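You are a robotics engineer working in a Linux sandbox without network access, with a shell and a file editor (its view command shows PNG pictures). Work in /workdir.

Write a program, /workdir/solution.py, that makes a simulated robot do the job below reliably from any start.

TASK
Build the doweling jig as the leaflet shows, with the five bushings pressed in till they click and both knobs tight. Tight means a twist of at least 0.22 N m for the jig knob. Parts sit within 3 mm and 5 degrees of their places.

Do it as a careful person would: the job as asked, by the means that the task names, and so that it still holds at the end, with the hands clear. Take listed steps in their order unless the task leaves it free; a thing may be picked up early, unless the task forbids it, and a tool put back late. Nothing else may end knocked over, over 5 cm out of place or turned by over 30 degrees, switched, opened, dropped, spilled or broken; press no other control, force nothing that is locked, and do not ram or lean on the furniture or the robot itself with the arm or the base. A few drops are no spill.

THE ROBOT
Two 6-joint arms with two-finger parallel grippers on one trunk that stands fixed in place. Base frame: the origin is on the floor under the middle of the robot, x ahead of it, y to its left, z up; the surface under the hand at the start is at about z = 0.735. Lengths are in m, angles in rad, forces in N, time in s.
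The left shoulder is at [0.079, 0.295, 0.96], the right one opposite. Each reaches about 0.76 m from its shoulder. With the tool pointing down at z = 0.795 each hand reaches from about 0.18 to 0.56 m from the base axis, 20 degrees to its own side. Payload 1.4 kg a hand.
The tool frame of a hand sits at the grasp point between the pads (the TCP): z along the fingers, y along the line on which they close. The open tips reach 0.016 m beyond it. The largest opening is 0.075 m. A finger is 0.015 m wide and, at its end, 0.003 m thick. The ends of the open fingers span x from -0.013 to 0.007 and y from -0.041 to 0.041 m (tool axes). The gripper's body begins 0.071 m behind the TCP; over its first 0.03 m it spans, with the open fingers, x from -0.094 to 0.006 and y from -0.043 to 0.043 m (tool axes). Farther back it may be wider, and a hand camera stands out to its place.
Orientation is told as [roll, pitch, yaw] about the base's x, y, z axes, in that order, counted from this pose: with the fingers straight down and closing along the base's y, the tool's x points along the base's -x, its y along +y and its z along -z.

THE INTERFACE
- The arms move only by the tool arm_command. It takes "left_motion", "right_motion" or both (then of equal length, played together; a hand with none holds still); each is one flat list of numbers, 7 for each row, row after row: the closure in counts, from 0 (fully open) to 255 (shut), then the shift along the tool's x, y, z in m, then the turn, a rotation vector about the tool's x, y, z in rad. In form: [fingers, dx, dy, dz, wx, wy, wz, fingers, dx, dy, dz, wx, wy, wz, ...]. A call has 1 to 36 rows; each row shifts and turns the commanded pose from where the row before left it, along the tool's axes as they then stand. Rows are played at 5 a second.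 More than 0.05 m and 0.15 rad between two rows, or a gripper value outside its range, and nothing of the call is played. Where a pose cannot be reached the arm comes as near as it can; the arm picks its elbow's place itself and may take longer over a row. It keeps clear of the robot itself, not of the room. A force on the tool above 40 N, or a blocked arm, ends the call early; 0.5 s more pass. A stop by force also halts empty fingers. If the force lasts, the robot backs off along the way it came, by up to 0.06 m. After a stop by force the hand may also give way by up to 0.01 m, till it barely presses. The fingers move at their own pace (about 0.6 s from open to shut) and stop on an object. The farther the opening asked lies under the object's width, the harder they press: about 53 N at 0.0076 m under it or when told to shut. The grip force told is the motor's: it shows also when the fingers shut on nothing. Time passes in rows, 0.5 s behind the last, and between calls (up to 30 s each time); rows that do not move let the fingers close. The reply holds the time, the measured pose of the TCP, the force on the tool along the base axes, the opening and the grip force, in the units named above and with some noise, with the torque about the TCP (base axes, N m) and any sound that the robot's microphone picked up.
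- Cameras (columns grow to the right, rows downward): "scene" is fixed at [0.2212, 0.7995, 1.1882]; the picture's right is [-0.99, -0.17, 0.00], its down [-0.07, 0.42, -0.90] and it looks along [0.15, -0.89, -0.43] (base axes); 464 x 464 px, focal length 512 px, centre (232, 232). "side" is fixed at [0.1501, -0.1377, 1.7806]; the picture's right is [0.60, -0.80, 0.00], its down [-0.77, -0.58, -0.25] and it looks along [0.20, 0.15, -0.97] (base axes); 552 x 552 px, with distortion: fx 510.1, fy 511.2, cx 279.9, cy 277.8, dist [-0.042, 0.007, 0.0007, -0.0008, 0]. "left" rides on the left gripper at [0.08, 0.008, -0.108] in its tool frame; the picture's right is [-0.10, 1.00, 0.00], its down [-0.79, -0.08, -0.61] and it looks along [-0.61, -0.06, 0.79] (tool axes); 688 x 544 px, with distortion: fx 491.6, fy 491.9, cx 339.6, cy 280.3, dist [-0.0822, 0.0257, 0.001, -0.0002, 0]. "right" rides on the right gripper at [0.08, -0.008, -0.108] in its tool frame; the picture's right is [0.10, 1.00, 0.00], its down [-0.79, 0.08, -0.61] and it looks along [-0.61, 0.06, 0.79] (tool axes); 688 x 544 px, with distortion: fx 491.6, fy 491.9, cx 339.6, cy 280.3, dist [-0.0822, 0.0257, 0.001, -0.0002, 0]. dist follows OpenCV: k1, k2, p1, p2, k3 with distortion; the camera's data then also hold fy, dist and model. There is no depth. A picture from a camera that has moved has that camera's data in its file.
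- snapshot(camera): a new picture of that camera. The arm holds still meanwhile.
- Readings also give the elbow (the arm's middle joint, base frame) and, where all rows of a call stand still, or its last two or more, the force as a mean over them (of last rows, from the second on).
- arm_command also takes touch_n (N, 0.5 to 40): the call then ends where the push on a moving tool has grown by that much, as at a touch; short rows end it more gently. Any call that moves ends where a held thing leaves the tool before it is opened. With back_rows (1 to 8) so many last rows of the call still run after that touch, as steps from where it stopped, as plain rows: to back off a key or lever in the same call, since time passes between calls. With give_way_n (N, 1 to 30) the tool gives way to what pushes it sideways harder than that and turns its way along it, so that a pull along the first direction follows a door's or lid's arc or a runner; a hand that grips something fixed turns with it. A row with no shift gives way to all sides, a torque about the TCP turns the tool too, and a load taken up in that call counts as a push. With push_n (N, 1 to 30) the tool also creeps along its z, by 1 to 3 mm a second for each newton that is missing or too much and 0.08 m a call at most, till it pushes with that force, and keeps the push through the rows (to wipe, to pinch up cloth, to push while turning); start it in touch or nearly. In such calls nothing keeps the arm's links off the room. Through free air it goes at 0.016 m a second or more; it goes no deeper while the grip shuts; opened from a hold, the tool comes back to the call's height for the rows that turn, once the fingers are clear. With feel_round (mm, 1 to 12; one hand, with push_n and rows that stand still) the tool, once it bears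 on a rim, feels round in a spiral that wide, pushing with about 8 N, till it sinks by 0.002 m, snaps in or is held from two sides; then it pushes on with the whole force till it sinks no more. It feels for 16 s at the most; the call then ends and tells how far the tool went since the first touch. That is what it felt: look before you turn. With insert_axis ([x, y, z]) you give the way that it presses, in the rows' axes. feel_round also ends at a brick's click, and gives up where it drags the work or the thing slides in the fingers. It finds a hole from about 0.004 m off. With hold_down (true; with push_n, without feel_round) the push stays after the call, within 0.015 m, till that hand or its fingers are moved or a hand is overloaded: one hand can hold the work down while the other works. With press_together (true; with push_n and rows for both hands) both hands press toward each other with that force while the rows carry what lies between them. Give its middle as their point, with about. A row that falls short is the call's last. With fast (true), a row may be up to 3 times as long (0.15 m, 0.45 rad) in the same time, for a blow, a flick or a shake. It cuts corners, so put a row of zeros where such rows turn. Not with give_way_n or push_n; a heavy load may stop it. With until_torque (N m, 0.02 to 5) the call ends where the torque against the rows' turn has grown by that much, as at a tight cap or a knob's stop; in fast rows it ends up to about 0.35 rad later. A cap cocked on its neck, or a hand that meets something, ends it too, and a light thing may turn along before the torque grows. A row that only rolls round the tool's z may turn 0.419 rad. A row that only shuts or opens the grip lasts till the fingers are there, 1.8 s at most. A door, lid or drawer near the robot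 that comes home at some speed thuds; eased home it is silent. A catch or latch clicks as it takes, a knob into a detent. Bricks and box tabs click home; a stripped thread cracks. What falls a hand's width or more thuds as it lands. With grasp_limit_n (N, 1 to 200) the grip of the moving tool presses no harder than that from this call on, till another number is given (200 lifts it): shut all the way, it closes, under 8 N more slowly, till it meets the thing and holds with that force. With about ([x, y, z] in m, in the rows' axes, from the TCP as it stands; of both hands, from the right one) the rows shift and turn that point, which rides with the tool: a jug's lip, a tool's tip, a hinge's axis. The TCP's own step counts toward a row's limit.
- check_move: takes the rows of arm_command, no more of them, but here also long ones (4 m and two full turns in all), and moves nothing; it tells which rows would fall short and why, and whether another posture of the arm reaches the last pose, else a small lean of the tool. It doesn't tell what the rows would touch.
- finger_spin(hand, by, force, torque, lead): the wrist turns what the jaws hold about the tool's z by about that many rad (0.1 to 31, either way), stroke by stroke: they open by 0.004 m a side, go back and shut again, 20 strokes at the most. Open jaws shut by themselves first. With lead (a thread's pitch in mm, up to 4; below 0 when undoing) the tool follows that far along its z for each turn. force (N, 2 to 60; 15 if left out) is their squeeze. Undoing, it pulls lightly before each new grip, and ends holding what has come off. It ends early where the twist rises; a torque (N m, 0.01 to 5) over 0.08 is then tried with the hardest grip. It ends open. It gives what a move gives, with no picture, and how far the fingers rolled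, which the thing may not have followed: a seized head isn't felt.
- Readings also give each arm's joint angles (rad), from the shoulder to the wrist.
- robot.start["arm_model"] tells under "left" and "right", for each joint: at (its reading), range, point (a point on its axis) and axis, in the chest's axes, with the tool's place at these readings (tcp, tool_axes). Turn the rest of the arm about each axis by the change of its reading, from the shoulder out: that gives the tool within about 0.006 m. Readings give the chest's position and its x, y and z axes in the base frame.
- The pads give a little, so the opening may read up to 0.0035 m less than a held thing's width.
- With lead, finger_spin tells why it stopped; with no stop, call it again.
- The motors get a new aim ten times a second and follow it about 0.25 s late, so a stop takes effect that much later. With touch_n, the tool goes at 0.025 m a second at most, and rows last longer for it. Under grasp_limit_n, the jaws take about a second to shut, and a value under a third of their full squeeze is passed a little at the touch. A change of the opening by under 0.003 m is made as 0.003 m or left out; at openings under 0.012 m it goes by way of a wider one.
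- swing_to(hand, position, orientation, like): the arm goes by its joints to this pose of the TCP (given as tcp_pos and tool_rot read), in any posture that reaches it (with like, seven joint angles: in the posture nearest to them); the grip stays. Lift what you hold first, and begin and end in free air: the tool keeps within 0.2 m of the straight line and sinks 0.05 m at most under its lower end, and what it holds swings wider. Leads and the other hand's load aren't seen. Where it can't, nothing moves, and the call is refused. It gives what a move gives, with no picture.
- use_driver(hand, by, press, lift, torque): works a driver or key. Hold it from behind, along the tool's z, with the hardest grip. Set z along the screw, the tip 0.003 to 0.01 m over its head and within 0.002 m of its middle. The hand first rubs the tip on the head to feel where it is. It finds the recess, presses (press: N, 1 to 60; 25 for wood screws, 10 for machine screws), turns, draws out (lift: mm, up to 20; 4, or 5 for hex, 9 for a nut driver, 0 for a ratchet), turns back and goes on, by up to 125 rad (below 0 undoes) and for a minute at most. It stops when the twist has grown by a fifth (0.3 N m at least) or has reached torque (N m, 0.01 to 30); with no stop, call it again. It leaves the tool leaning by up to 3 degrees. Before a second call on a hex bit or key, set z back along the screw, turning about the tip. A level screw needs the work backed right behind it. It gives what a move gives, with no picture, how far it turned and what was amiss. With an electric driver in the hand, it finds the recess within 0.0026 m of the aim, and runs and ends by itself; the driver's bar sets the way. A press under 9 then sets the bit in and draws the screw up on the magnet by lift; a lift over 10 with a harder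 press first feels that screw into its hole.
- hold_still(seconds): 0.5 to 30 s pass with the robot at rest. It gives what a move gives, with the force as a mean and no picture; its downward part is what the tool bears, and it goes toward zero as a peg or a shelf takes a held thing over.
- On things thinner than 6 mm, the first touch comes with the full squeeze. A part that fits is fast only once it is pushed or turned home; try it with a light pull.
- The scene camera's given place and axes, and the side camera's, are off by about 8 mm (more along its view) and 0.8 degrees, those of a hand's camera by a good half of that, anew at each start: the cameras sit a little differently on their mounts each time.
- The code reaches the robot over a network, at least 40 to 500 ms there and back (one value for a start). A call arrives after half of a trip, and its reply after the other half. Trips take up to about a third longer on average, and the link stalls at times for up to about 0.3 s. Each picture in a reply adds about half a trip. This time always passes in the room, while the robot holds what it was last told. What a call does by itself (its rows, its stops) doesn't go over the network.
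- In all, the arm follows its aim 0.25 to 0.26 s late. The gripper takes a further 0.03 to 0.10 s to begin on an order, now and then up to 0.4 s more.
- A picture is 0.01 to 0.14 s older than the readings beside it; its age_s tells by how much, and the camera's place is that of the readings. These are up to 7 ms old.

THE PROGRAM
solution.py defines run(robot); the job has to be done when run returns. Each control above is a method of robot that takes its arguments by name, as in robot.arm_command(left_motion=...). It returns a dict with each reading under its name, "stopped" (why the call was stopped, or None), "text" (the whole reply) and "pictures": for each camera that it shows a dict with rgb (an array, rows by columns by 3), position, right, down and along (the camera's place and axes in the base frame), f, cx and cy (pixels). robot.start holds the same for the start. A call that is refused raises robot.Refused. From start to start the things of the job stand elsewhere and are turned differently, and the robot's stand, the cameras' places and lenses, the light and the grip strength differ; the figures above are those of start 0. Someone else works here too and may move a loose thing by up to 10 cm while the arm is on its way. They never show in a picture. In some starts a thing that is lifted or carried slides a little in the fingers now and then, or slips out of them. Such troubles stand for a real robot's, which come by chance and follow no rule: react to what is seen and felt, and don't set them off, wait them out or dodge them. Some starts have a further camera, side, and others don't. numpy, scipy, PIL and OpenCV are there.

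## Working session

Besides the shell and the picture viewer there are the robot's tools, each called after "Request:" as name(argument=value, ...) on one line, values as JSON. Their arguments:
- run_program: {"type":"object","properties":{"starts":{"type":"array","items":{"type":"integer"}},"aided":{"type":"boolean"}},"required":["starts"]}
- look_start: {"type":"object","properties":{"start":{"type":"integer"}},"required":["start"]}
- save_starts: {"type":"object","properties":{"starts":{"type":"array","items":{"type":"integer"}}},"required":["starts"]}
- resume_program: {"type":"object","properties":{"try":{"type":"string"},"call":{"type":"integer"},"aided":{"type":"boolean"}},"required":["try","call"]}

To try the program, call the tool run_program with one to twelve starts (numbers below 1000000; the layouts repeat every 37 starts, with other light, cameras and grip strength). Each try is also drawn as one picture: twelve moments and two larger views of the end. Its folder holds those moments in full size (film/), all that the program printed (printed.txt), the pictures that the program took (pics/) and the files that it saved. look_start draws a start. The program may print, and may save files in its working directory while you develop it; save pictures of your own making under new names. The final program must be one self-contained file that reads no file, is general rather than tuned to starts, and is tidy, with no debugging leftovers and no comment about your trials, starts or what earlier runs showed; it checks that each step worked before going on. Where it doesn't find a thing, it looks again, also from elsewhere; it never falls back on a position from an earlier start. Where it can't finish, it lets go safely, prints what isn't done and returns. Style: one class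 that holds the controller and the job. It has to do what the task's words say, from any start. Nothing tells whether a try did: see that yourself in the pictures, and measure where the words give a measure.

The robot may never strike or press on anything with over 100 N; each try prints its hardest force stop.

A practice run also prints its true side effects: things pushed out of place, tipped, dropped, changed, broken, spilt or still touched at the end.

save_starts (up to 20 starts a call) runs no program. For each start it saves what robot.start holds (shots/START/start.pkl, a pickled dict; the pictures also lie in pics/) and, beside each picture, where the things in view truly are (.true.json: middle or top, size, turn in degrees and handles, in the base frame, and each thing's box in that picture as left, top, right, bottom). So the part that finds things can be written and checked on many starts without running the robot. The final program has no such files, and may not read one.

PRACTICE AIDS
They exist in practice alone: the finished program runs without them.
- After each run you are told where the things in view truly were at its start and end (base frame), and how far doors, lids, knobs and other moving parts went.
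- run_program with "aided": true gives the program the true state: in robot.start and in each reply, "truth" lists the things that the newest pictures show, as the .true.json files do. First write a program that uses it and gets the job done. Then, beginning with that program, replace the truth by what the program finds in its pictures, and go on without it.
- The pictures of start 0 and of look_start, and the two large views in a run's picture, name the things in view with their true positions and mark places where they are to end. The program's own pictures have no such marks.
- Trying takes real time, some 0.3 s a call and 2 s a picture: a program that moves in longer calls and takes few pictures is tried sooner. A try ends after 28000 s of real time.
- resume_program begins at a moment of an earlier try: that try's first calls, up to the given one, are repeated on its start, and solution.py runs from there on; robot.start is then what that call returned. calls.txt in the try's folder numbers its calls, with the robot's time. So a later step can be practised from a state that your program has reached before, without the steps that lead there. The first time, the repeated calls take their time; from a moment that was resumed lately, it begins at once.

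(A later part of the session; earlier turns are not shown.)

```bash
cd /workdir && cat dev/c_parts.py dev/d_image.py
```

```text
# ---------------------------------------------------------------- the jig and the gripper

BED_TOP, BAR_TOP, STUD_TOP, STUD_X, STUD_Y = 32, 92, 109, 110, -7.5
PEGS = (-55, 28.5), (55, 28.5), (-70, -1.5), (-70, -27.5)


def bushing(head, shank, bore):
    return [drum(head, 0, 9), drum(shank, -13, 0, rims=(False, True)), drum(shank - 3, -18, -16.5, rims=(True, False)),
            ring(bore, 9), ring(bore, -18, facing=-1)]


SHAPES = {
    "bed": [block(279.2, 109.1, 4.3, BED_TOP - 0.3)]
    + [drum(7.8, *span, x, STUD_Y) for x in (-STUD_X, STUD_X) for span in ((BED_TOP, BAR_TOP), (BAR_TOP, STUD_TOP))]
    + [drum(8, BED_TOP, BED_TOP + 10, x, y, rims=(True, False)) for x, y in PEGS],
    "holder": [block(124, 84, 0, 26)],
    "bar": [block(259.8, 37.9, 0, 19.9)] + [ring(d, 20, x) for x, d in
                                      ((-110, 9.1), (-62, 11.4), (-33, 14.4), (0, 17.4), (33, 14.4), (62, 11.4), (110, 9.1))],
    "fence": [block(169.7, 19.8, 0, 31.9)],
    "stop": [block(47.8, 21.8, 0, 27.8)],
    "spacer": [drum(29.9, 0, 39.9), ring(8.9, 39.9), ring(8.9, 0, facing=-1)],
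    "washer": [drum(25.9, 0, 8), ring(8.7, 8), ring(8.7, 0, facing=-1)],
    "knob": [drum(35.2, 13.3, 25.6, lobes=2.75), drum(21.5, 0, 13.3)],
    "small bushing": bushing(17, 11, 6),
    "medium bushing": bushing(20, 14, 8),
    "large bushing": bushing(23, 17, 10),
}

RADIUS = {kind: np.linalg.norm(outline(shape, UP, 0.005)[0], axis=1).max() for kind, shape in SHAPES.items()}


def rest(height=0, tip=0, centre=0, step=360, period=360):
    """Frames of a thing that lies on the bench, tipped about its y, for all its turns about the vertical."""
    lying = pose((0, 0, TABLE + height * MM), rot_y(tip * DEG))
    lying[0, 3] -= centre * MM
    return [pose(axes=rot_z(yaw * DEG)) @ lying for yaw in np.arange(0, period, step)]


LYING = {"small bushing": 8.35, "medium bushing": 9.8, "large bushing": 11.3}
RESTS = {
    "bar": rest(step=15, period=180), "fence": rest(step=15, period=180),
    "stop": rest(step=12, period=180), "spacer": rest(), "washer": rest(), "knob": rest(step=12, period=72),
    "small bushing": rest(8.35, 79, -4.4, 15), "medium bushing": rest(9.8, 79, -4.4, 15), "large bushing": rest(18),
}
PLINTH = [block(360, 860, 792, 857)]

# A finger in the tool's frame (mm): for each z, how far its back lies outside of its pad, and the x of its heel.
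FINGER_Z = np.array([-56, -50, -30, -13, 0, 5, 10, 16])
FINGER_BACK = np.array([22, 21.74, 13.45, 6.4, 4.09, 3.26, 2.42, 0.38])
FINGER_HEEL = np.array([-70, -64, -45.56, -30.1, -19.8, -15.94, -11.1, -5.35])
FINGER_FRONT, FINGER_TIP = 7, 16
OPEN = 0.075


def finger_corners(width, side):
    y = side * (width / 2 / MM + np.r_[FINGER_BACK, 0 * FINGER_Z, 0 * FINGER_Z])
    return np.c_[np.r_[np.full(2 * len(FINGER_Z), FINGER_FRONT), FINGER_HEEL], y, np.tile(FINGER_Z, 3)] * MM


def finger_edges(width):
    """Points and tangents of the edges of the open fingers that the hand's camera sees."""
    back, heel = np.linspace(13, -48, 30), np.linspace(15, -28, 22)
    lines = [np.c_[FINGER_FRONT + 0 * back, np.interp(back, FINGER_Z, FINGER_BACK), back],
             np.c_[np.interp(heel, FINGER_Z, FINGER_HEEL), np.interp(heel, [-30, -10, 5], [1.58, 0.32, 0]), heel],
             np.linspace((4, 0, FINGER_TIP), (-5, 0, FINGER_TIP), 6)]
    lines = [(line * MM + (0, width / 2, 0)) * (1, side, 1) for line in lines for side in (-1, 1)]
    return np.vstack(lines), np.vstack([np.gradient(line, axis=0) for line in lines])


def gripper_points(width):
    """Points on the hand in the tool's frame, and the room that each of them needs."""
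    z = np.array([16, 11, 5, -3, -12, -22, -33, -45, -56])
    back, heel = np.interp(z, FINGER_Z, FINGER_BACK), np.interp(z, FINGER_Z, FINGER_HEEL)
    finger = np.vstack([np.c_[FINGER_FRONT + share * (heel - FINGER_FRONT), width / 2 / MM + out * back, z]
                        for share, out in ((0, 0), (0, 1), (0.33, 0.8), (0.67, 0.6), (1, 0.2))])
    finger = np.vstack([finger, [(x, width / 2 / MM + out, -63) for x in (-94, -78) for out in (4, 22)]])
    palm = [(x, y, -71) for x in np.linspace(-82, 7, 6) for y in np.linspace(-43, 43, 6)]
    sides = [(x, y, -95) for x in (-82, -38, 7) for y in (-43, 43)] + [(-82, 0, -112), (20, 0, -122), (45, 0, -122)]
    camera = [(x, y, z) for x, z in ((70, -115), (90, -101), (104, -120), (85, -134)) for y in (-20, 0, 20)]
    wrist = [(-44 + r * np.cos(a), r * np.sin(a), z) for a in np.arange(8) * np.pi / 4 for r, z in ((30, -135), (80, -195))]
    groups = finger, finger * (1, -1, 1), palm, sides, camera, wrist
    slack = 2 * [np.interp(finger[:, 2], (-56, -12, 16), (7, 3, 1.5))] + [np.full(len(group), 10) for group in groups[2:]]
    return np.vstack(groups) * MM, np.concatenate(slack) * MM


def grips(width, height, pad, floor, turns=(0, 180), leans=range(-50, 36, 5), offsets=(0,), rolls=(0,)):
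    """Ways to hold a part (mm and degrees), as the tool's pose in the part's frame: the pad's point (x, z) lies
    at this height on the part's axis, or higher if the fingertips would be below the floor. A block may be taken with
    the hand rolled about its length; it then tips into line with the pads as they close."""
    hold, take, cost = [], [], []
    for turn, lean, offset, roll in product(turns, leans, offsets, rolls):
        axes = rot_z(turn * DEG) @ rot_y(lean * DEG) @ DOWN
        at = (offset, 0, height) - axes @ (pad[0], 0, pad[1])
        at[2] = max(at[2], floor - min(axes[2] @ (x, 0, FINGER_TIP) for x in (FINGER_FRONT, FINGER_HEEL[-1])))
        middle = pose((0, 0, height * MM))
        hold.append(pose(at * MM, axes))
        take.append(middle @ pose(axes=rot_x(roll * DEG)) @ inverse(middle) @ hold[-1])
        cost.append((offset / 40)**2 + abs(roll) / 8)
    return Record(width=np.full(len(hold), width * MM), hold=np.array(hold), take=np.array(take), cost=np.array(cost))


def lying_grips(kind, head):
    """For a bushing on its side: square across the head, as deep as the bench allows, or, only to move it,
    askew or from end to end."""
    lying = rest(LYING[kind], 79)[0]
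    square = grips(head, 4.5, (0.5, 11.5), -9, np.add.outer((0, 180), range(-30, 31, 10)).ravel(), range(-130, 131, 5))
    tools = lying @ square.hold
    tips = np.array([(x, side * (head / 2 + GAP / MM + 1), FINGER_TIP) for x in (FINGER_FRONT, FINGER_HEEL[-1]) for side in (-1, 1)])
    back = np.maximum(TABLE + MM - tools[:, 2, 3] - (tools[:, 2, :3] @ tips.T * MM).min(1), 0) / np.maximum(-tools[:, 2, 2], 0.01)
    square.hold[:, :3, 3] -= back[:, None] * square.hold[:, :3, 2]
    square.take, square.cost = square.hold, 3 * abs(tools[:, 2, 1]) + back / (2 * MM)
    sets = [Record(**{name: values[back < 2.3 * MM] for name, values in vars(square).items()})]
    for width, x, turns in (head + 3, 4.4, (15, 30, 150, 165)), (29, -4.4, (60, 75, 90, 105, 120)):
        loose = grips(width, 5, (0.5, 12), 1.5, np.r_[turns, np.add(turns, 180)])
        loose.hold = loose.take = inverse(lying) @ pose((x * MM, 0, TABLE)) @ loose.hold
        loose.cost += 1
        sets.append(loose)
    return Record(**{name: np.concatenate([getattr(one, name) for one in sets]) for name in vars(loose)})


GAP, LET_GO, HOVER = 4 * MM, 3 * MM, 45 * MM
DEAR, DETOUR = 4.0, 1.5
ALL_ROUND, ROLLS = range(0, 360, 15), (0, -6, 6, -12, 12, -18, 18, -25, 25)
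HEADS = {"small bushing": 17, "medium bushing": 20, "large bushing": 23}
GRIPS = {
    "stop": grips(22, 19, (-2, 7), 8, rolls=ROLLS),
    "fence": grips(20, 22, (-2, 6), 9, offsets=(0, -20, 20, -40, 40), rolls=ROLLS),
    "bar": grips(38, 11, (-2, 8), 2.5, offsets=(0, -16, 16, -47, 47)),
    "spacer": grips(30, 27, (-2, 6), 12, ALL_ROUND),
    "washer": grips(26, 4, (0.5, 12), 1.5, ALL_ROUND),
    "knob": grips(38, 20, (-1, 8), 8, range(18, 360, 36)),
    **{kind: grips(head, 4.5, (0.5, 11.5), -9, ALL_ROUND) for kind, head in HEADS.items()},
}
LYING_GRIPS = {kind: lying_grips(kind, head) for kind, head in HEADS.items()}


def grips_for(part):
    return (GRIPS if part.frame[2, 2] > 0.7 else LYING_GRIPS)[part.kind]


def seat(kind, x, y, z, entry, turns=ALL_ROUND):
    """A part's place in the bed's frame (mm), its equally good turns, and from how far above it is guided."""
    return Record(kind=kind, frames=np.array([pose(np.array([x, y, z]) * MM, rot_z(turn * DEG)) for turn in turns]),
                  entry=entry * MM, part=None)


def seats():
    """The places of the parts, in the order of the leaflet."""
    ends = -STUD_X, STUD_X
    return [seat("stop", -70, -14.5, BED_TOP, 14, (90, 270)), seat("fence", 0, 28.5, BED_TOP, 14, (0, 180)),
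            *(seat("spacer", x, STUD_Y, BED_TOP, STUD_TOP - BED_TOP) for x in ends),
            seat("bar", 0, STUD_Y, BAR_TOP - 20, STUD_TOP - BAR_TOP + 20, (0, 180)),
            *(seat(size + " bushing", x, STUD_Y, BAR_TOP, 18) for size, x in
              (("small", -62), ("medium", -33), ("large", 0), ("medium", 33), ("small", 62))),
            *(seat("washer", x, STUD_Y, BAR_TOP, STUD_TOP - BAR_TOP) for x in ends),
            *(seat("knob", x, STUD_Y, BAR_TOP + 8, STUD_TOP - BAR_TOP - 8, range(0, 360, 12)) for x in ends)]


# ---------------------------------------------------------------- pictures

TONES = np.array([[0.3, 0.5, 0.2], [0.55, -0.55, 0.0], [0.25, 0.25, -0.5]], np.float32).T
TINTS = np.array([[0.3, 0.5, 0.2], [1, -1, 0], [0, 1, -1]]).T
FAINT_EDGE = 0.018


def develop(picture):
    """A view: the undistorted picture with its brightness and colour channels."""
    lens = np.array([[picture["f"], 0, picture["cx"]], [0, picture.get("fy", picture["f"]), picture["cy"]], [0, 0, 1]])
    rgb = cv2.undistort(np.ascontiguousarray(picture["rgb"]), lens, np.array(picture.get("dist", np.zeros(5)), float))
    tones = cv2.GaussianBlur(rgb.astype(np.float32) @ TONES, (0, 0), 0.8)
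    return Record(rgb=rgb, tones=tones, focal=np.diag(lens)[:2], centre=lens[:2, 2], fields={},
                  free=np.ones(rgb.shape[:2], np.uint8))


def project(view, camera, points):
    seen = local(camera, points)
    return seen[..., :2] / np.maximum(seen[..., 2:], 1e-3) * view.focal + view.centre


def sample(image, pixels, blend=cv2.INTER_LINEAR):
    """The image's values at the pixels (rows by columns by 2); zero outside of it."""
    return cv2.remap(image, pixels.astype(np.float32).clip(-1e4, 1e4), None, blend)


def edge_weight(strength):
    return strength**2 / (strength**2 + FAINT_EDGE**2)


def edge_field(view, blur):
    """Thin edges as vectors at twice the angle of their normal, spread by blur pixels."""
    if not view.fields:
        gain = 0.125 / (view.tones[..., :1] + 30)
        gx, gy = cv2.Sobel(view.tones, -1, 1, 0) * gain, cv2.Sobel(view.tones, -1, 0, 1) * gain
        field = np.dstack([(gx * gx - gy * gy).sum(2), 2 * (gx * gy).sum(2)])
        size, angle = np.linalg.norm(field, axis=2) + 1e-12, np.arctan2(field[..., 1], field[..., 0]) / 2
        grid, step = np.dstack(np.indices(size.shape)[::-1]), np.dstack([np.cos(angle), np.sin(angle)])
        crest = (size >= sample(size, grid + step)) & (size >= sample(size, grid - step))
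        view.fields[0] = field * (crest * view.free * edge_weight(np.sqrt(size)) / size)[..., None]
    if blur not in view.fields:
        view.fields[blur] = cv2.GaussianBlur(view.fields[0], (0, 0), blur) * np.float32(2.5 * blur)
    return view.fields[blur]


def field_score(view, blur, pixels, normals):
    """For each row of pixels: how well they lie on edges that have these normals."""
    found = sample(edge_field(view, blur), pixels)
    return (found[..., 0] @ (normals[:, 0]**2 - normals[:, 1]**2) + found[..., 1] @ (2 * normals.prod(1))) / len(normals)


def find_edges(view, pixels, normals, reach):
    """For each pixel: how far along its normal the best edge within reach lies, and that edge's weight."""
    steps = np.arange(-reach - 1, reach + 1.1, 0.5)
    across = pixels[:, None] + steps[:, None] * normals[:, None]
    profile = sum(sample(view.tones, across + k * (normals[:, ::-1] * (-1, 1))[:, None]) for k in (-1.3, 0, 1.3)) / 3
    slope = np.linalg.norm(profile[:, 2:] - profile[:, :-2], axis=2)
    before, middle, after, steps = slope[:, :-2], slope[:, 1:-1], slope[:, 2:], steps[2:-2]
    weight = edge_weight(middle / (profile[:, 2:-2, 0] + 30)) * ((middle >= before) & (middle > after))
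    best = np.arange(len(pixels)), (weight * middle**0.3 * np.exp(-0.5 * (steps / reach)**2)).argmax(1)
    bend = np.minimum(before[best] - 2 * middle[best] + after[best], -1e-6)
    return steps[best[1]] + np.clip(0.25 * (before[best] - after[best]) / bend, -0.3, 0.3), weight[best]


def pixel_motion(view, camera, points):
    """How the pixels of points in the base frame move (n x 2 x 6) with a motion (v, w) of these points."""
    seen = local(camera, points)
    slope = np.concatenate([np.tile(np.eye(2), (len(seen), 1, 1)), -(seen[:, :2] / seen[:, 2:])[..., None]], 2)
    slope = slope * (view.focal / seen[:, 2:])[..., None] @ camera[:3, :3].T
    return np.concatenate([slope, np.cross(points[:, None], slope)], 2)


def trace(view, camera, frame, points, tangents):
    """Edge points of a frame: their places in the base frame, their pixels and their normals in the picture."""
    points = place(frame, points)
    pixels = project(view, camera, points)
    along = project(view, camera, points + 1e-5 * tangents @ frame[:3, :3].T) - pixels
    return points, pixels, along[:, ::-1] * (-1, 1) / (np.linalg.norm(along, axis=1, keepdims=True) + 1e-15)


def in_view(view, pixels):
    return sample(view.free, pixels[None], cv2.INTER_NEAREST)[0] > 0


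def paint_out(free, pixels, rim):
    hull = cv2.convexHull(pixels.clip(-5000, 5000).round().astype(np.int32))
    cv2.fillConvexPoly(free, hull, 0)
    cv2.polylines(free, [hull], True, 0, rim)


def best_shift(view, pixels, normals, modes, random):
    """Anneals the amounts of the modes (n x 2 x k, pixels for one sigma each) that best lay the points on edges."""
    size = np.sqrt((modes**2).sum(1).mean(0)) + 1e-9
    blur = max([1] + [b for b in (2, 4, 8) if b < 0.5 * size.max()])
    tries, spread = np.zeros((1, len(size))), np.full(len(size), 1.3)
    while True:
        for count in 1200, 400:
            parents = tries[random.integers(len(tries), size=count)]
            tries = np.vstack([tries, parents + spread * random.standard_normal(parents.shape)])
            score = field_score(view, blur, pixels + np.einsum("nik,tk->tni", modes, tries, optimize=True), normals)
            tries = tries[np.argsort(0.004 * (tries**2).sum(1) - score)[:30]]
            spread = np.minimum(0.7 * blur / size, 0.7)
        if blur == 1:
            return tries[0]
        blur //= 2


# A map of the bench from above, in cells of 2.5 mm.
CELL = 2.5 * MM
BENCH = np.dstack(np.meshgrid(np.arange(0.11, 0.86, CELL), np.arange(-0.74, 0.48, CELL), indexing="ij"))


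def bench_at(height):
    return np.dstack([BENCH, np.full(BENCH.shape[:2], TABLE + height)])


def footprint_peaks(values, known, size, yaws, count):
    """The best places (score, x, y, yaw) for a rectangle that is high in the map and low all around."""
    half = int((np.hypot(*size) / 2 + 0.022) / CELL)
    cells = np.dstack(np.mgrid[-half:half + 1, -half:half + 1]) * CELL
    best, best_yaw = np.full(values.shape, -9.0), np.zeros(values.shape)
    for yaw in yaws:
        gap = (abs(cells @ rot_z(yaw)[:2, :2]) - np.array(size) / 2).max(2)
        inner, outer = gap < 0, (gap > 0.007) & (gap < 0.02)
        kernel = (inner / inner.sum() - outer / outer.sum()).astype(np.float32)
        score = cv2.filter2D(((values - 0.3) * known).astype(np.float32), -1, kernel, borderType=cv2.BORDER_CONSTANT)
        best, best_yaw = np.maximum(best, score), np.where(score > best, yaw, best_yaw)
    peaks = np.argwhere(best >= cv2.dilate(best, np.ones((9, 9))))
    return sorted(((best[i, j], *BENCH[i, j], best_yaw[i, j]) for i, j in peaks if best[i, j] > 0.1), reverse=True)[:count]
```

```bash
cd /workdir && cat dev/e_class.py dev/f_find.py
```

```text
def new_part(kind, frame=None, parent=None):
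    """A thing on the bench. Its frame counts from its parent: the base frame (None), a hand or the bed."""
    return Record(identity=object(), kind=kind, shape=SHAPES.get(kind), frame=frame, parent=parent, slot=None)


def on_bench(shift, turn):
    """The spread of a pose that is free only along the bench."""
    return np.array([shift, shift, 0.4 * MM, 0.1 * DEG, 0.1 * DEG, turn])


class Mishap(Exception):
    """A step that did not work."""


class JigBuilder:
    """The controller and the job."""

    def __init__(self, robot):
        self.robot, self.reading = robot, robot.start
        self.random = np.random.default_rng(0)
        self.parts, self.closure = [], dict.fromkeys(HANDS, 0)
        self.calibration = {hand: CALIBRATION_MEAN.copy() for hand in HANDS}
        self.slots = dict(zip(HANDS, np.arange(2 * TRUNK.stop).reshape(2, -1)))
        self.doubt = np.diag(np.tile(CALIBRATION_SPREAD**2, 2)) + np.tile(np.diag(SHARED_SPREAD**2), (2, 2))
        self.play_taken_at = {hand: self.joints(hand) for hand in HANDS}
        self.bed, self.bed_seen = self.add(new_part("bed", pose((0, 0, TABLE))), on_bench(0.1, 0.5)), False
        self.mount = {}
        for hand in HANDS:
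            picture = robot.start["pictures"][hand]
            axes = Rotation.from_matrix(np.c_[picture["right"], picture["down"], picture["along"]]).as_matrix()
            self.mount[hand] = inverse(self.read_tool(hand)) @ pose(picture["position"], axes)

    # ------------------------------------------------------------ what is believed

    def read_tool(self, hand):
        roll, pitch, yaw = self.reading[hand + "_tool_rot"]
        return pose(self.reading[hand + "_tcp_pos"], rot_z(yaw) @ rot_y(pitch) @ rot_x(roll) @ DOWN)

    def joints(self, hand):
        return solve_joints(hand, self.read_tool(hand))

    def trunk(self, hand):
        return twisted(CHEST, self.calibration[hand][TRUNK]) @ inverse(CHEST)

    def true_chain(self, hand, joints):
        return chain(hand, joints + error_basis(hand, joints) @ self.calibration[hand], self.trunk(hand))

    def joints_for(self, hand, tool):
        """The joint readings at which the tool truly has this pose."""
        joints = solve_joints(hand, inverse(self.trunk(hand)) @ tool)
        return joints - error_basis(hand, joints) @ self.calibration[hand]

    def tool(self, hand):
        """Where the tool truly is, as far as it is known."""
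        return self.true_chain(hand, self.joints(hand))[0]

    def camera_on(self, hand):
        return twisted(self.mount[hand], self.calibration[hand][MOUNT])

    def camera(self, view):
        return self.true_chain(view.hand, view.joints)[0] @ self.camera_on(view.hand)

    def origin(self, part, view=None):
        """The frame that the part's own counts from."""
        if part.parent is None:
            return np.eye(4)
        if part.parent is self.bed:
            return self.bed.frame
        return self.true_chain(view.hand, view.joints)[0] if view and view.hand == part.parent else self.tool(part.parent)

    def where(self, part, view=None):
        return self.origin(part, view) @ part.frame

    def add(self, part, spread):
        part.slot = len(self.doubt) + np.arange(6)
        self.doubt = np.pad(self.doubt, (0, 6))
        self.parts.append(part)
        self.forget(part, spread)
        return part

    def forget(self, part, spread):
        """Starts the part's pose anew, with this spread of its shifts and turns."""
        self.doubt[part.slot] = self.doubt[:, part.slot] = 0
        self.loosen(part, spread)

    def loosen(self, part, spread):
        self.doubt[part.slot, part.slot] += np.square(spread)

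    def renew_play(self, hand, joints):
        """The farther the joints have gone, the less their last play says about the present one."""
        kept = 0.8 * np.exp(-abs(joints - self.play_taken_at[hand]).max() / 0.15)
        slot = self.slots[hand][PLAY]
        self.play_taken_at[hand] = joints
        self.calibration[hand][PLAY] *= kept
        self.doubt[slot] *= kept
        self.doubt[:, slot] *= kept
        self.doubt[slot, slot] += (1 - kept**2) * JOINT_PLAY**2

    def influence(self, view, part):
        """How the part moves (v, w) before the camera with each unknown."""
        hand, slot = view.hand, self.slots[view.hand]
        tool, points, directions = self.true_chain(hand, view.joints)
        out = np.zeros((6, len(self.doubt)))
        if part.parent != hand:
            out[:, slot] = -np.c_[np.cross(points, directions), directions].T @ error_basis(hand, view.joints)
            out[:, slot[TRUNK]] = -screws(CHEST[:3, 3], np.eye(3))
        out[:, slot[MOUNT]] = -screws(place(tool, self.camera_on(hand)[:3, 3]), tool[:3, :3])
        if part.slot is not None:
            out[:, part.slot] = screws(self.where(part, view)[:3, 3], self.origin(part, view)[:3, :3])
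        if part.parent is self.bed:
            out[:, self.bed.slot] = screws(self.bed.frame[:3, 3], np.eye(3))
        return out

    def belief(self):
        return dict(self.calibration), [part.frame for part in self.parts]

    def believe(self, belief, change):
        for hand in HANDS:
            self.calibration[hand] = belief[0][hand] + change[self.slots[hand]]
        for part, frame in zip(self.parts, belief[1]):
            part.frame = twisted(frame, change[part.slot])

    # ------------------------------------------------------------ seeing

    def make_view(self, hand, picture):
        view = develop(picture)
        view.hand, view.joints, view.width = hand, self.joints(hand), self.reading[hand + "_gripper_width"]
        return view

    def mask_gripper(self, view, fingers=True):
        camera = self.camera_on(view.hand)
        view.free[:], view.fields = 0, {}
        view.free[6:-6, 6:-6] = 1
        body = np.array([[x, y, z] for x, z in ((8, -52), (8, -95), (-70, -66)) for y in (-90, 90)]) * MM
        for corners in [body] + [finger_corners(view.width, side) for side in (-1, 1) if fingers]:
            paint_out(view.free, project(view, camera, corners), 9)

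    def visible_edges(self, view, part):
        """The part's edge points and tangents that nothing known hides, in its own frame."""
        if part.kind == "fingers":
            return finger_edges(view.width)
        camera, frame = self.camera(view), self.where(part, view)
        eye = camera[:3, 3]
        step = max(norm(eye - frame[:3, 3]), 0.15) / (60 if part.kind in ("bed", "bar", "fence", "holder") else 130)
        points, tangents = outline(part.shape, local(frame, eye), step)
        spots = place(frame, points)
        shown = in_view(view, project(view, camera, spots))
        shown[shown] = ~crossed(part.shape, points[shown], local(frame, eye)) & ~self.hidden(spots[shown], eye, view, part)
        return points[shown], tangents[shown]

    def hidden(self, spots, eye, view, but=None):
        """Which of the spots lie behind the robot's plinth or a known thing."""
        behind = crossed(PLINTH, spots, eye, 3 * MM)
        if len(spots):
            middle = spots.mean(0)
            sight, size = eye - middle, np.linalg.norm(spots - middle, axis=1).max()
            for other in self.parts:
                there = self.where(other, view)
                away = there[:3, 3] - middle
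                away -= sight * np.clip(away @ sight / (sight @ sight), 0, 1)
                if other is not but and away @ away < (size + RADIUS[other.kind])**2:
                    behind |= crossed(other.shape, local(there, spots), local(there, eye))
        return behind

    def sight(self, view, part, needed=0.4):
        """Fits the part to the picture's edges and, if enough of them are there, takes in what that tells
        of the part and of the arm. Returns the share of its edges that were found."""
        before, change = self.belief(), np.zeros(len(self.doubt))
        edges = self.visible_edges(view, part)
        if len(edges[0]) < 15:
            return 0.0
        camera, influence = self.camera(view), self.influence(view, part)
        spots, pixels, normals = trace(view, camera, self.where(part, view), *edges)
        motion = pixel_motion(view, camera, spots)
        whiten = np.linalg.cholesky(np.einsum("nik,nil->kl", motion, motion) / len(spots) + 1e-6 * np.eye(6)).T
        sizes, shapes = np.linalg.eigh(whiten @ influence @ self.doubt @ influence.T @ whiten.T)
        if sizes[-1] > 1:
            shapes, sizes = shapes[:, sizes > 0.1], np.sqrt(sizes[sizes > 0.1])
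            amounts = best_shift(view, pixels, normals, motion @ np.linalg.solve(whiten, shapes * sizes), self.random)
            change = self.doubt @ influence.T @ whiten.T @ shapes @ (amounts / sizes)
        for reach in 4, 3, 3, 2, 2:
            self.believe(before, change)
            if reach != 2:
                edges = self.visible_edges(view, part)
            if len(edges[0]) < 15:
                share = 0.0
                break
            camera, influence = self.camera(view), self.influence(view, part)
            spots, pixels, normals = trace(view, camera, self.where(part, view), *edges)
            offset, weight = find_edges(view, pixels, normals, reach)
            share = float((weight * np.exp(-0.5 * (offset / 1.2)**2)).mean())
            weight = weight / (1 + (3 * offset / reach)**2) * 4 * min(1, 40 / len(offset))
            slope = np.einsum("ni,nik->nk", normals, pixel_motion(view, camera, spots))
            firmness, lever = slope.T @ (slope * weight[:, None]), self.doubt @ influence.T
            gain = lever @ np.linalg.inv(np.eye(6) + firmness @ influence @ lever)
            change = gain @ (slope.T @ (weight * offset) + firmness @ influence @ change)
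        self.believe(before, change * (share >= needed))
        if share >= needed:
            self.doubt -= gain @ firmness @ lever.T
            self.doubt = (self.doubt + self.doubt.T) / 2
        return share

    def nudge(self, view, part, frame):
        """Takes in that the view shows the part roughly at this frame."""
        now, lever = self.where(part, view), self.doubt @ self.influence(view, part).T
        basis = screws(now[:3, 3], np.eye(3))
        rough = basis @ np.diag(np.repeat([6 * MM, 3 * DEG], 3)**2) @ basis.T
        gain = lever @ np.linalg.inv(self.influence(view, part) @ lever + rough)
        self.believe(self.belief(), gain @ basis @ twist_between(now, frame))
        self.doubt = self.doubt - gain @ lever.T

    def take_in(self, view):
        """Readies a new view; open fingers in it tell how the camera sits."""
        self.renew_play(view.hand, view.joints)
        if view.width > OPEN - 2 * MM and self.doubt[self.slots[view.hand][6], self.slots[view.hand][6]] > (0.3 * MM)**2:
            self.mask_gripper(view, fingers=False)
            self.sight(view, new_part("fingers", np.eye(4), view.hand))
        self.mask_gripper(view)

    # ------------------------------------------------------------ finding things

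    def bench_map(self, views, height, but=()):
        """Seen from above: how warm in colour, how pale and how rich in edges the bench is at this height, and
        where that is known. Things already found are left out."""
        points = bench_at(height)
        total = np.zeros((*points.shape[:2], 4), np.float32)
        for view in views:
            camera = self.camera(view)
            free = view.free.copy()
            for part in self.parts:
                corners = place(self.where(part, view), outline(part.shape[:1], UP, 0.01)[0])
                if part not in but and local(camera, corners)[:, 2].min() > 0.02:
                    corners = np.vstack([corners, corners * (1, 1, 0) + TABLE * UP]) if part.parent is None else corners
                    paint_out(free, project(view, camera, corners), 7)
            pixels, away = project(view, camera, points), camera[:3, 3] - points
            distance = np.linalg.norm(away, axis=2)
            weight = sample(free, pixels, cv2.INTER_NEAREST) * (away[..., 2] > 0.5 * distance) * away[..., 2] / distance**3
            weight[weight > 0] *= ~crossed(PLINTH, points[weight > 0], camera[:3, 3], 5 * MM)
            if weight.any():
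                colour = np.log(sample(cv2.blur(view.rgb, (3, 3)), pixels) + np.float32(10))
                warmth, light = colour[..., 0] - colour[..., 2], colour[..., 1]
                warmth -= np.percentile(warmth[weight > 0], 15)
                light -= np.median(light[(weight > 0) & (warmth < 0.04)])
                edges = sample(cv2.GaussianBlur(np.linalg.norm(edge_field(view, 0), axis=2)**2, (0, 0), 3), pixels)
                layers = np.dstack([(warmth - 0.07) / 0.08, (light - 0.18) / 0.1, 7 * edges, np.ones_like(light)])
                total += weight[..., None] * layers.clip(0, 1)
        warm, pale, edgy = (total[..., :3] / (total[..., 3:] + 1e-9)).transpose(2, 0, 1)
        return Record(warm=warm, pale=pale, edgy=edgy, wood=np.maximum(warm, pale), known=total[..., 3] > 0)

    def find_bed(self, view):
        """Finds the bed, and which way round it lies, in a view whose own place may still be rough."""
        bench = self.bench_map([view], 0.02, but=self.parts)
        before, doubt, best = self.belief(), self.doubt, None
        for _, x, y, yaw in footprint_peaks(bench.wood, bench.known, (0.285, 0.115), np.arange(0, np.pi, 4 * DEG), 2):
            for turn in yaw, yaw + np.pi:
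                if self.bed_seen and abs(wrap(turn - heading(self.bed.frame[:3, 0]))) > 1:
                    continue
                self.doubt, frame = doubt.copy(), pose((x, y, TABLE), rot_z(turn))
                self.bed.frame = self.bed.frame if self.bed_seen else frame
                self.nudge(view, self.bed, frame)
                share = self.sight(view, self.bed)
                if share > (best[0] if best else 0.5):
                    best = share, self.belief(), self.doubt
                self.believe(before, np.zeros(len(doubt)))
        self.doubt = best[2] if best else doubt
        if best:
            self.believe(best[1], np.zeros(len(doubt)))
            self.bed_seen = True
        return best and best[0]

    def best_views(self, views, spot, count=3):
        """The views that show this spot of the bench best."""
        around = spot + 0.014 * np.array([[0, 0, 0], [1, 0, 0], [-1, 0, 0], [0, 1, 0], [0, -1, 0]])
        rated = []
        for view in views:
            camera = self.camera(view)
            eye = camera[:3, 3]
            shown = in_view(view, project(view, camera, around))
            shown[shown] = ~self.hidden(around[shown], eye, view)
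            if shown.sum() >= 3:
                rated.append((shown.mean()**2 * (eye[2] - spot[2])**0.5 / norm(eye - spot)**1.5, len(rated), view))
        return [view for rating, _, view in sorted(rated, reverse=True)[:count] if rating > 0.45 * max(rated)[0]]

    def match(self, views, kind, frames, reach):
        """Of these frames, each shifted along the bench by up to reach, the one whose edges fit best: (score, frame)."""
        shifts = np.mgrid[-7:8, -7:8].reshape(2, -1).T * reach / 7
        best = 0.0, frames[0]
        for frame in frames:
            score, total = 0.0, 0.0
            for view in views:
                edges = self.visible_edges(view, new_part(kind, frame))
                if len(edges[0]) >= 15:
                    camera = self.camera(view)
                    spots, pixels, normals = trace(view, camera, frame, *edges)
                    moved = pixels + np.einsum("nik,tk->tni", pixel_motion(view, camera, spots)[..., :2], shifts)
                    score += field_score(view, 1.5, moved, normals) * len(spots)
                    total += len(spots)
            if total and score.max() / (total + 20) > best[0]:
                best = score.max() / (total + 20), shifted(frame, np.r_[shifts[score.argmax()], 0])
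        return best

    def tint(self, view, kind, frame):
        """The thing's colour against the bench around it: lightness, redness and yellowness, as logs of ratios."""
        camera = self.camera(view)
        rim = project(view, camera, place(frame, outline(SHAPES[kind], local(frame, camera[:3, 3]), 0.002)[0]))
        inside = np.ones_like(view.free)
        paint_out(inside, rim.mean(0) + 0.75 * (rim - rim.mean(0)), 1)
        near = cv2.distanceTransform(inside, cv2.DIST_L2, 3)
        own, ground = (np.log(view.rgb[mask & (view.free > 0)] + 8.0) @ TINTS for mask in (near == 0, (near > 12) & (near < 45)))
        if min(len(own), len(ground)) < 10:
            return None
        ground = ground[ground[:, 1] + ground[:, 2] <= np.median(ground[:, 1] + ground[:, 2])]
        return np.median(own, 0) - np.median(ground, 0)
```

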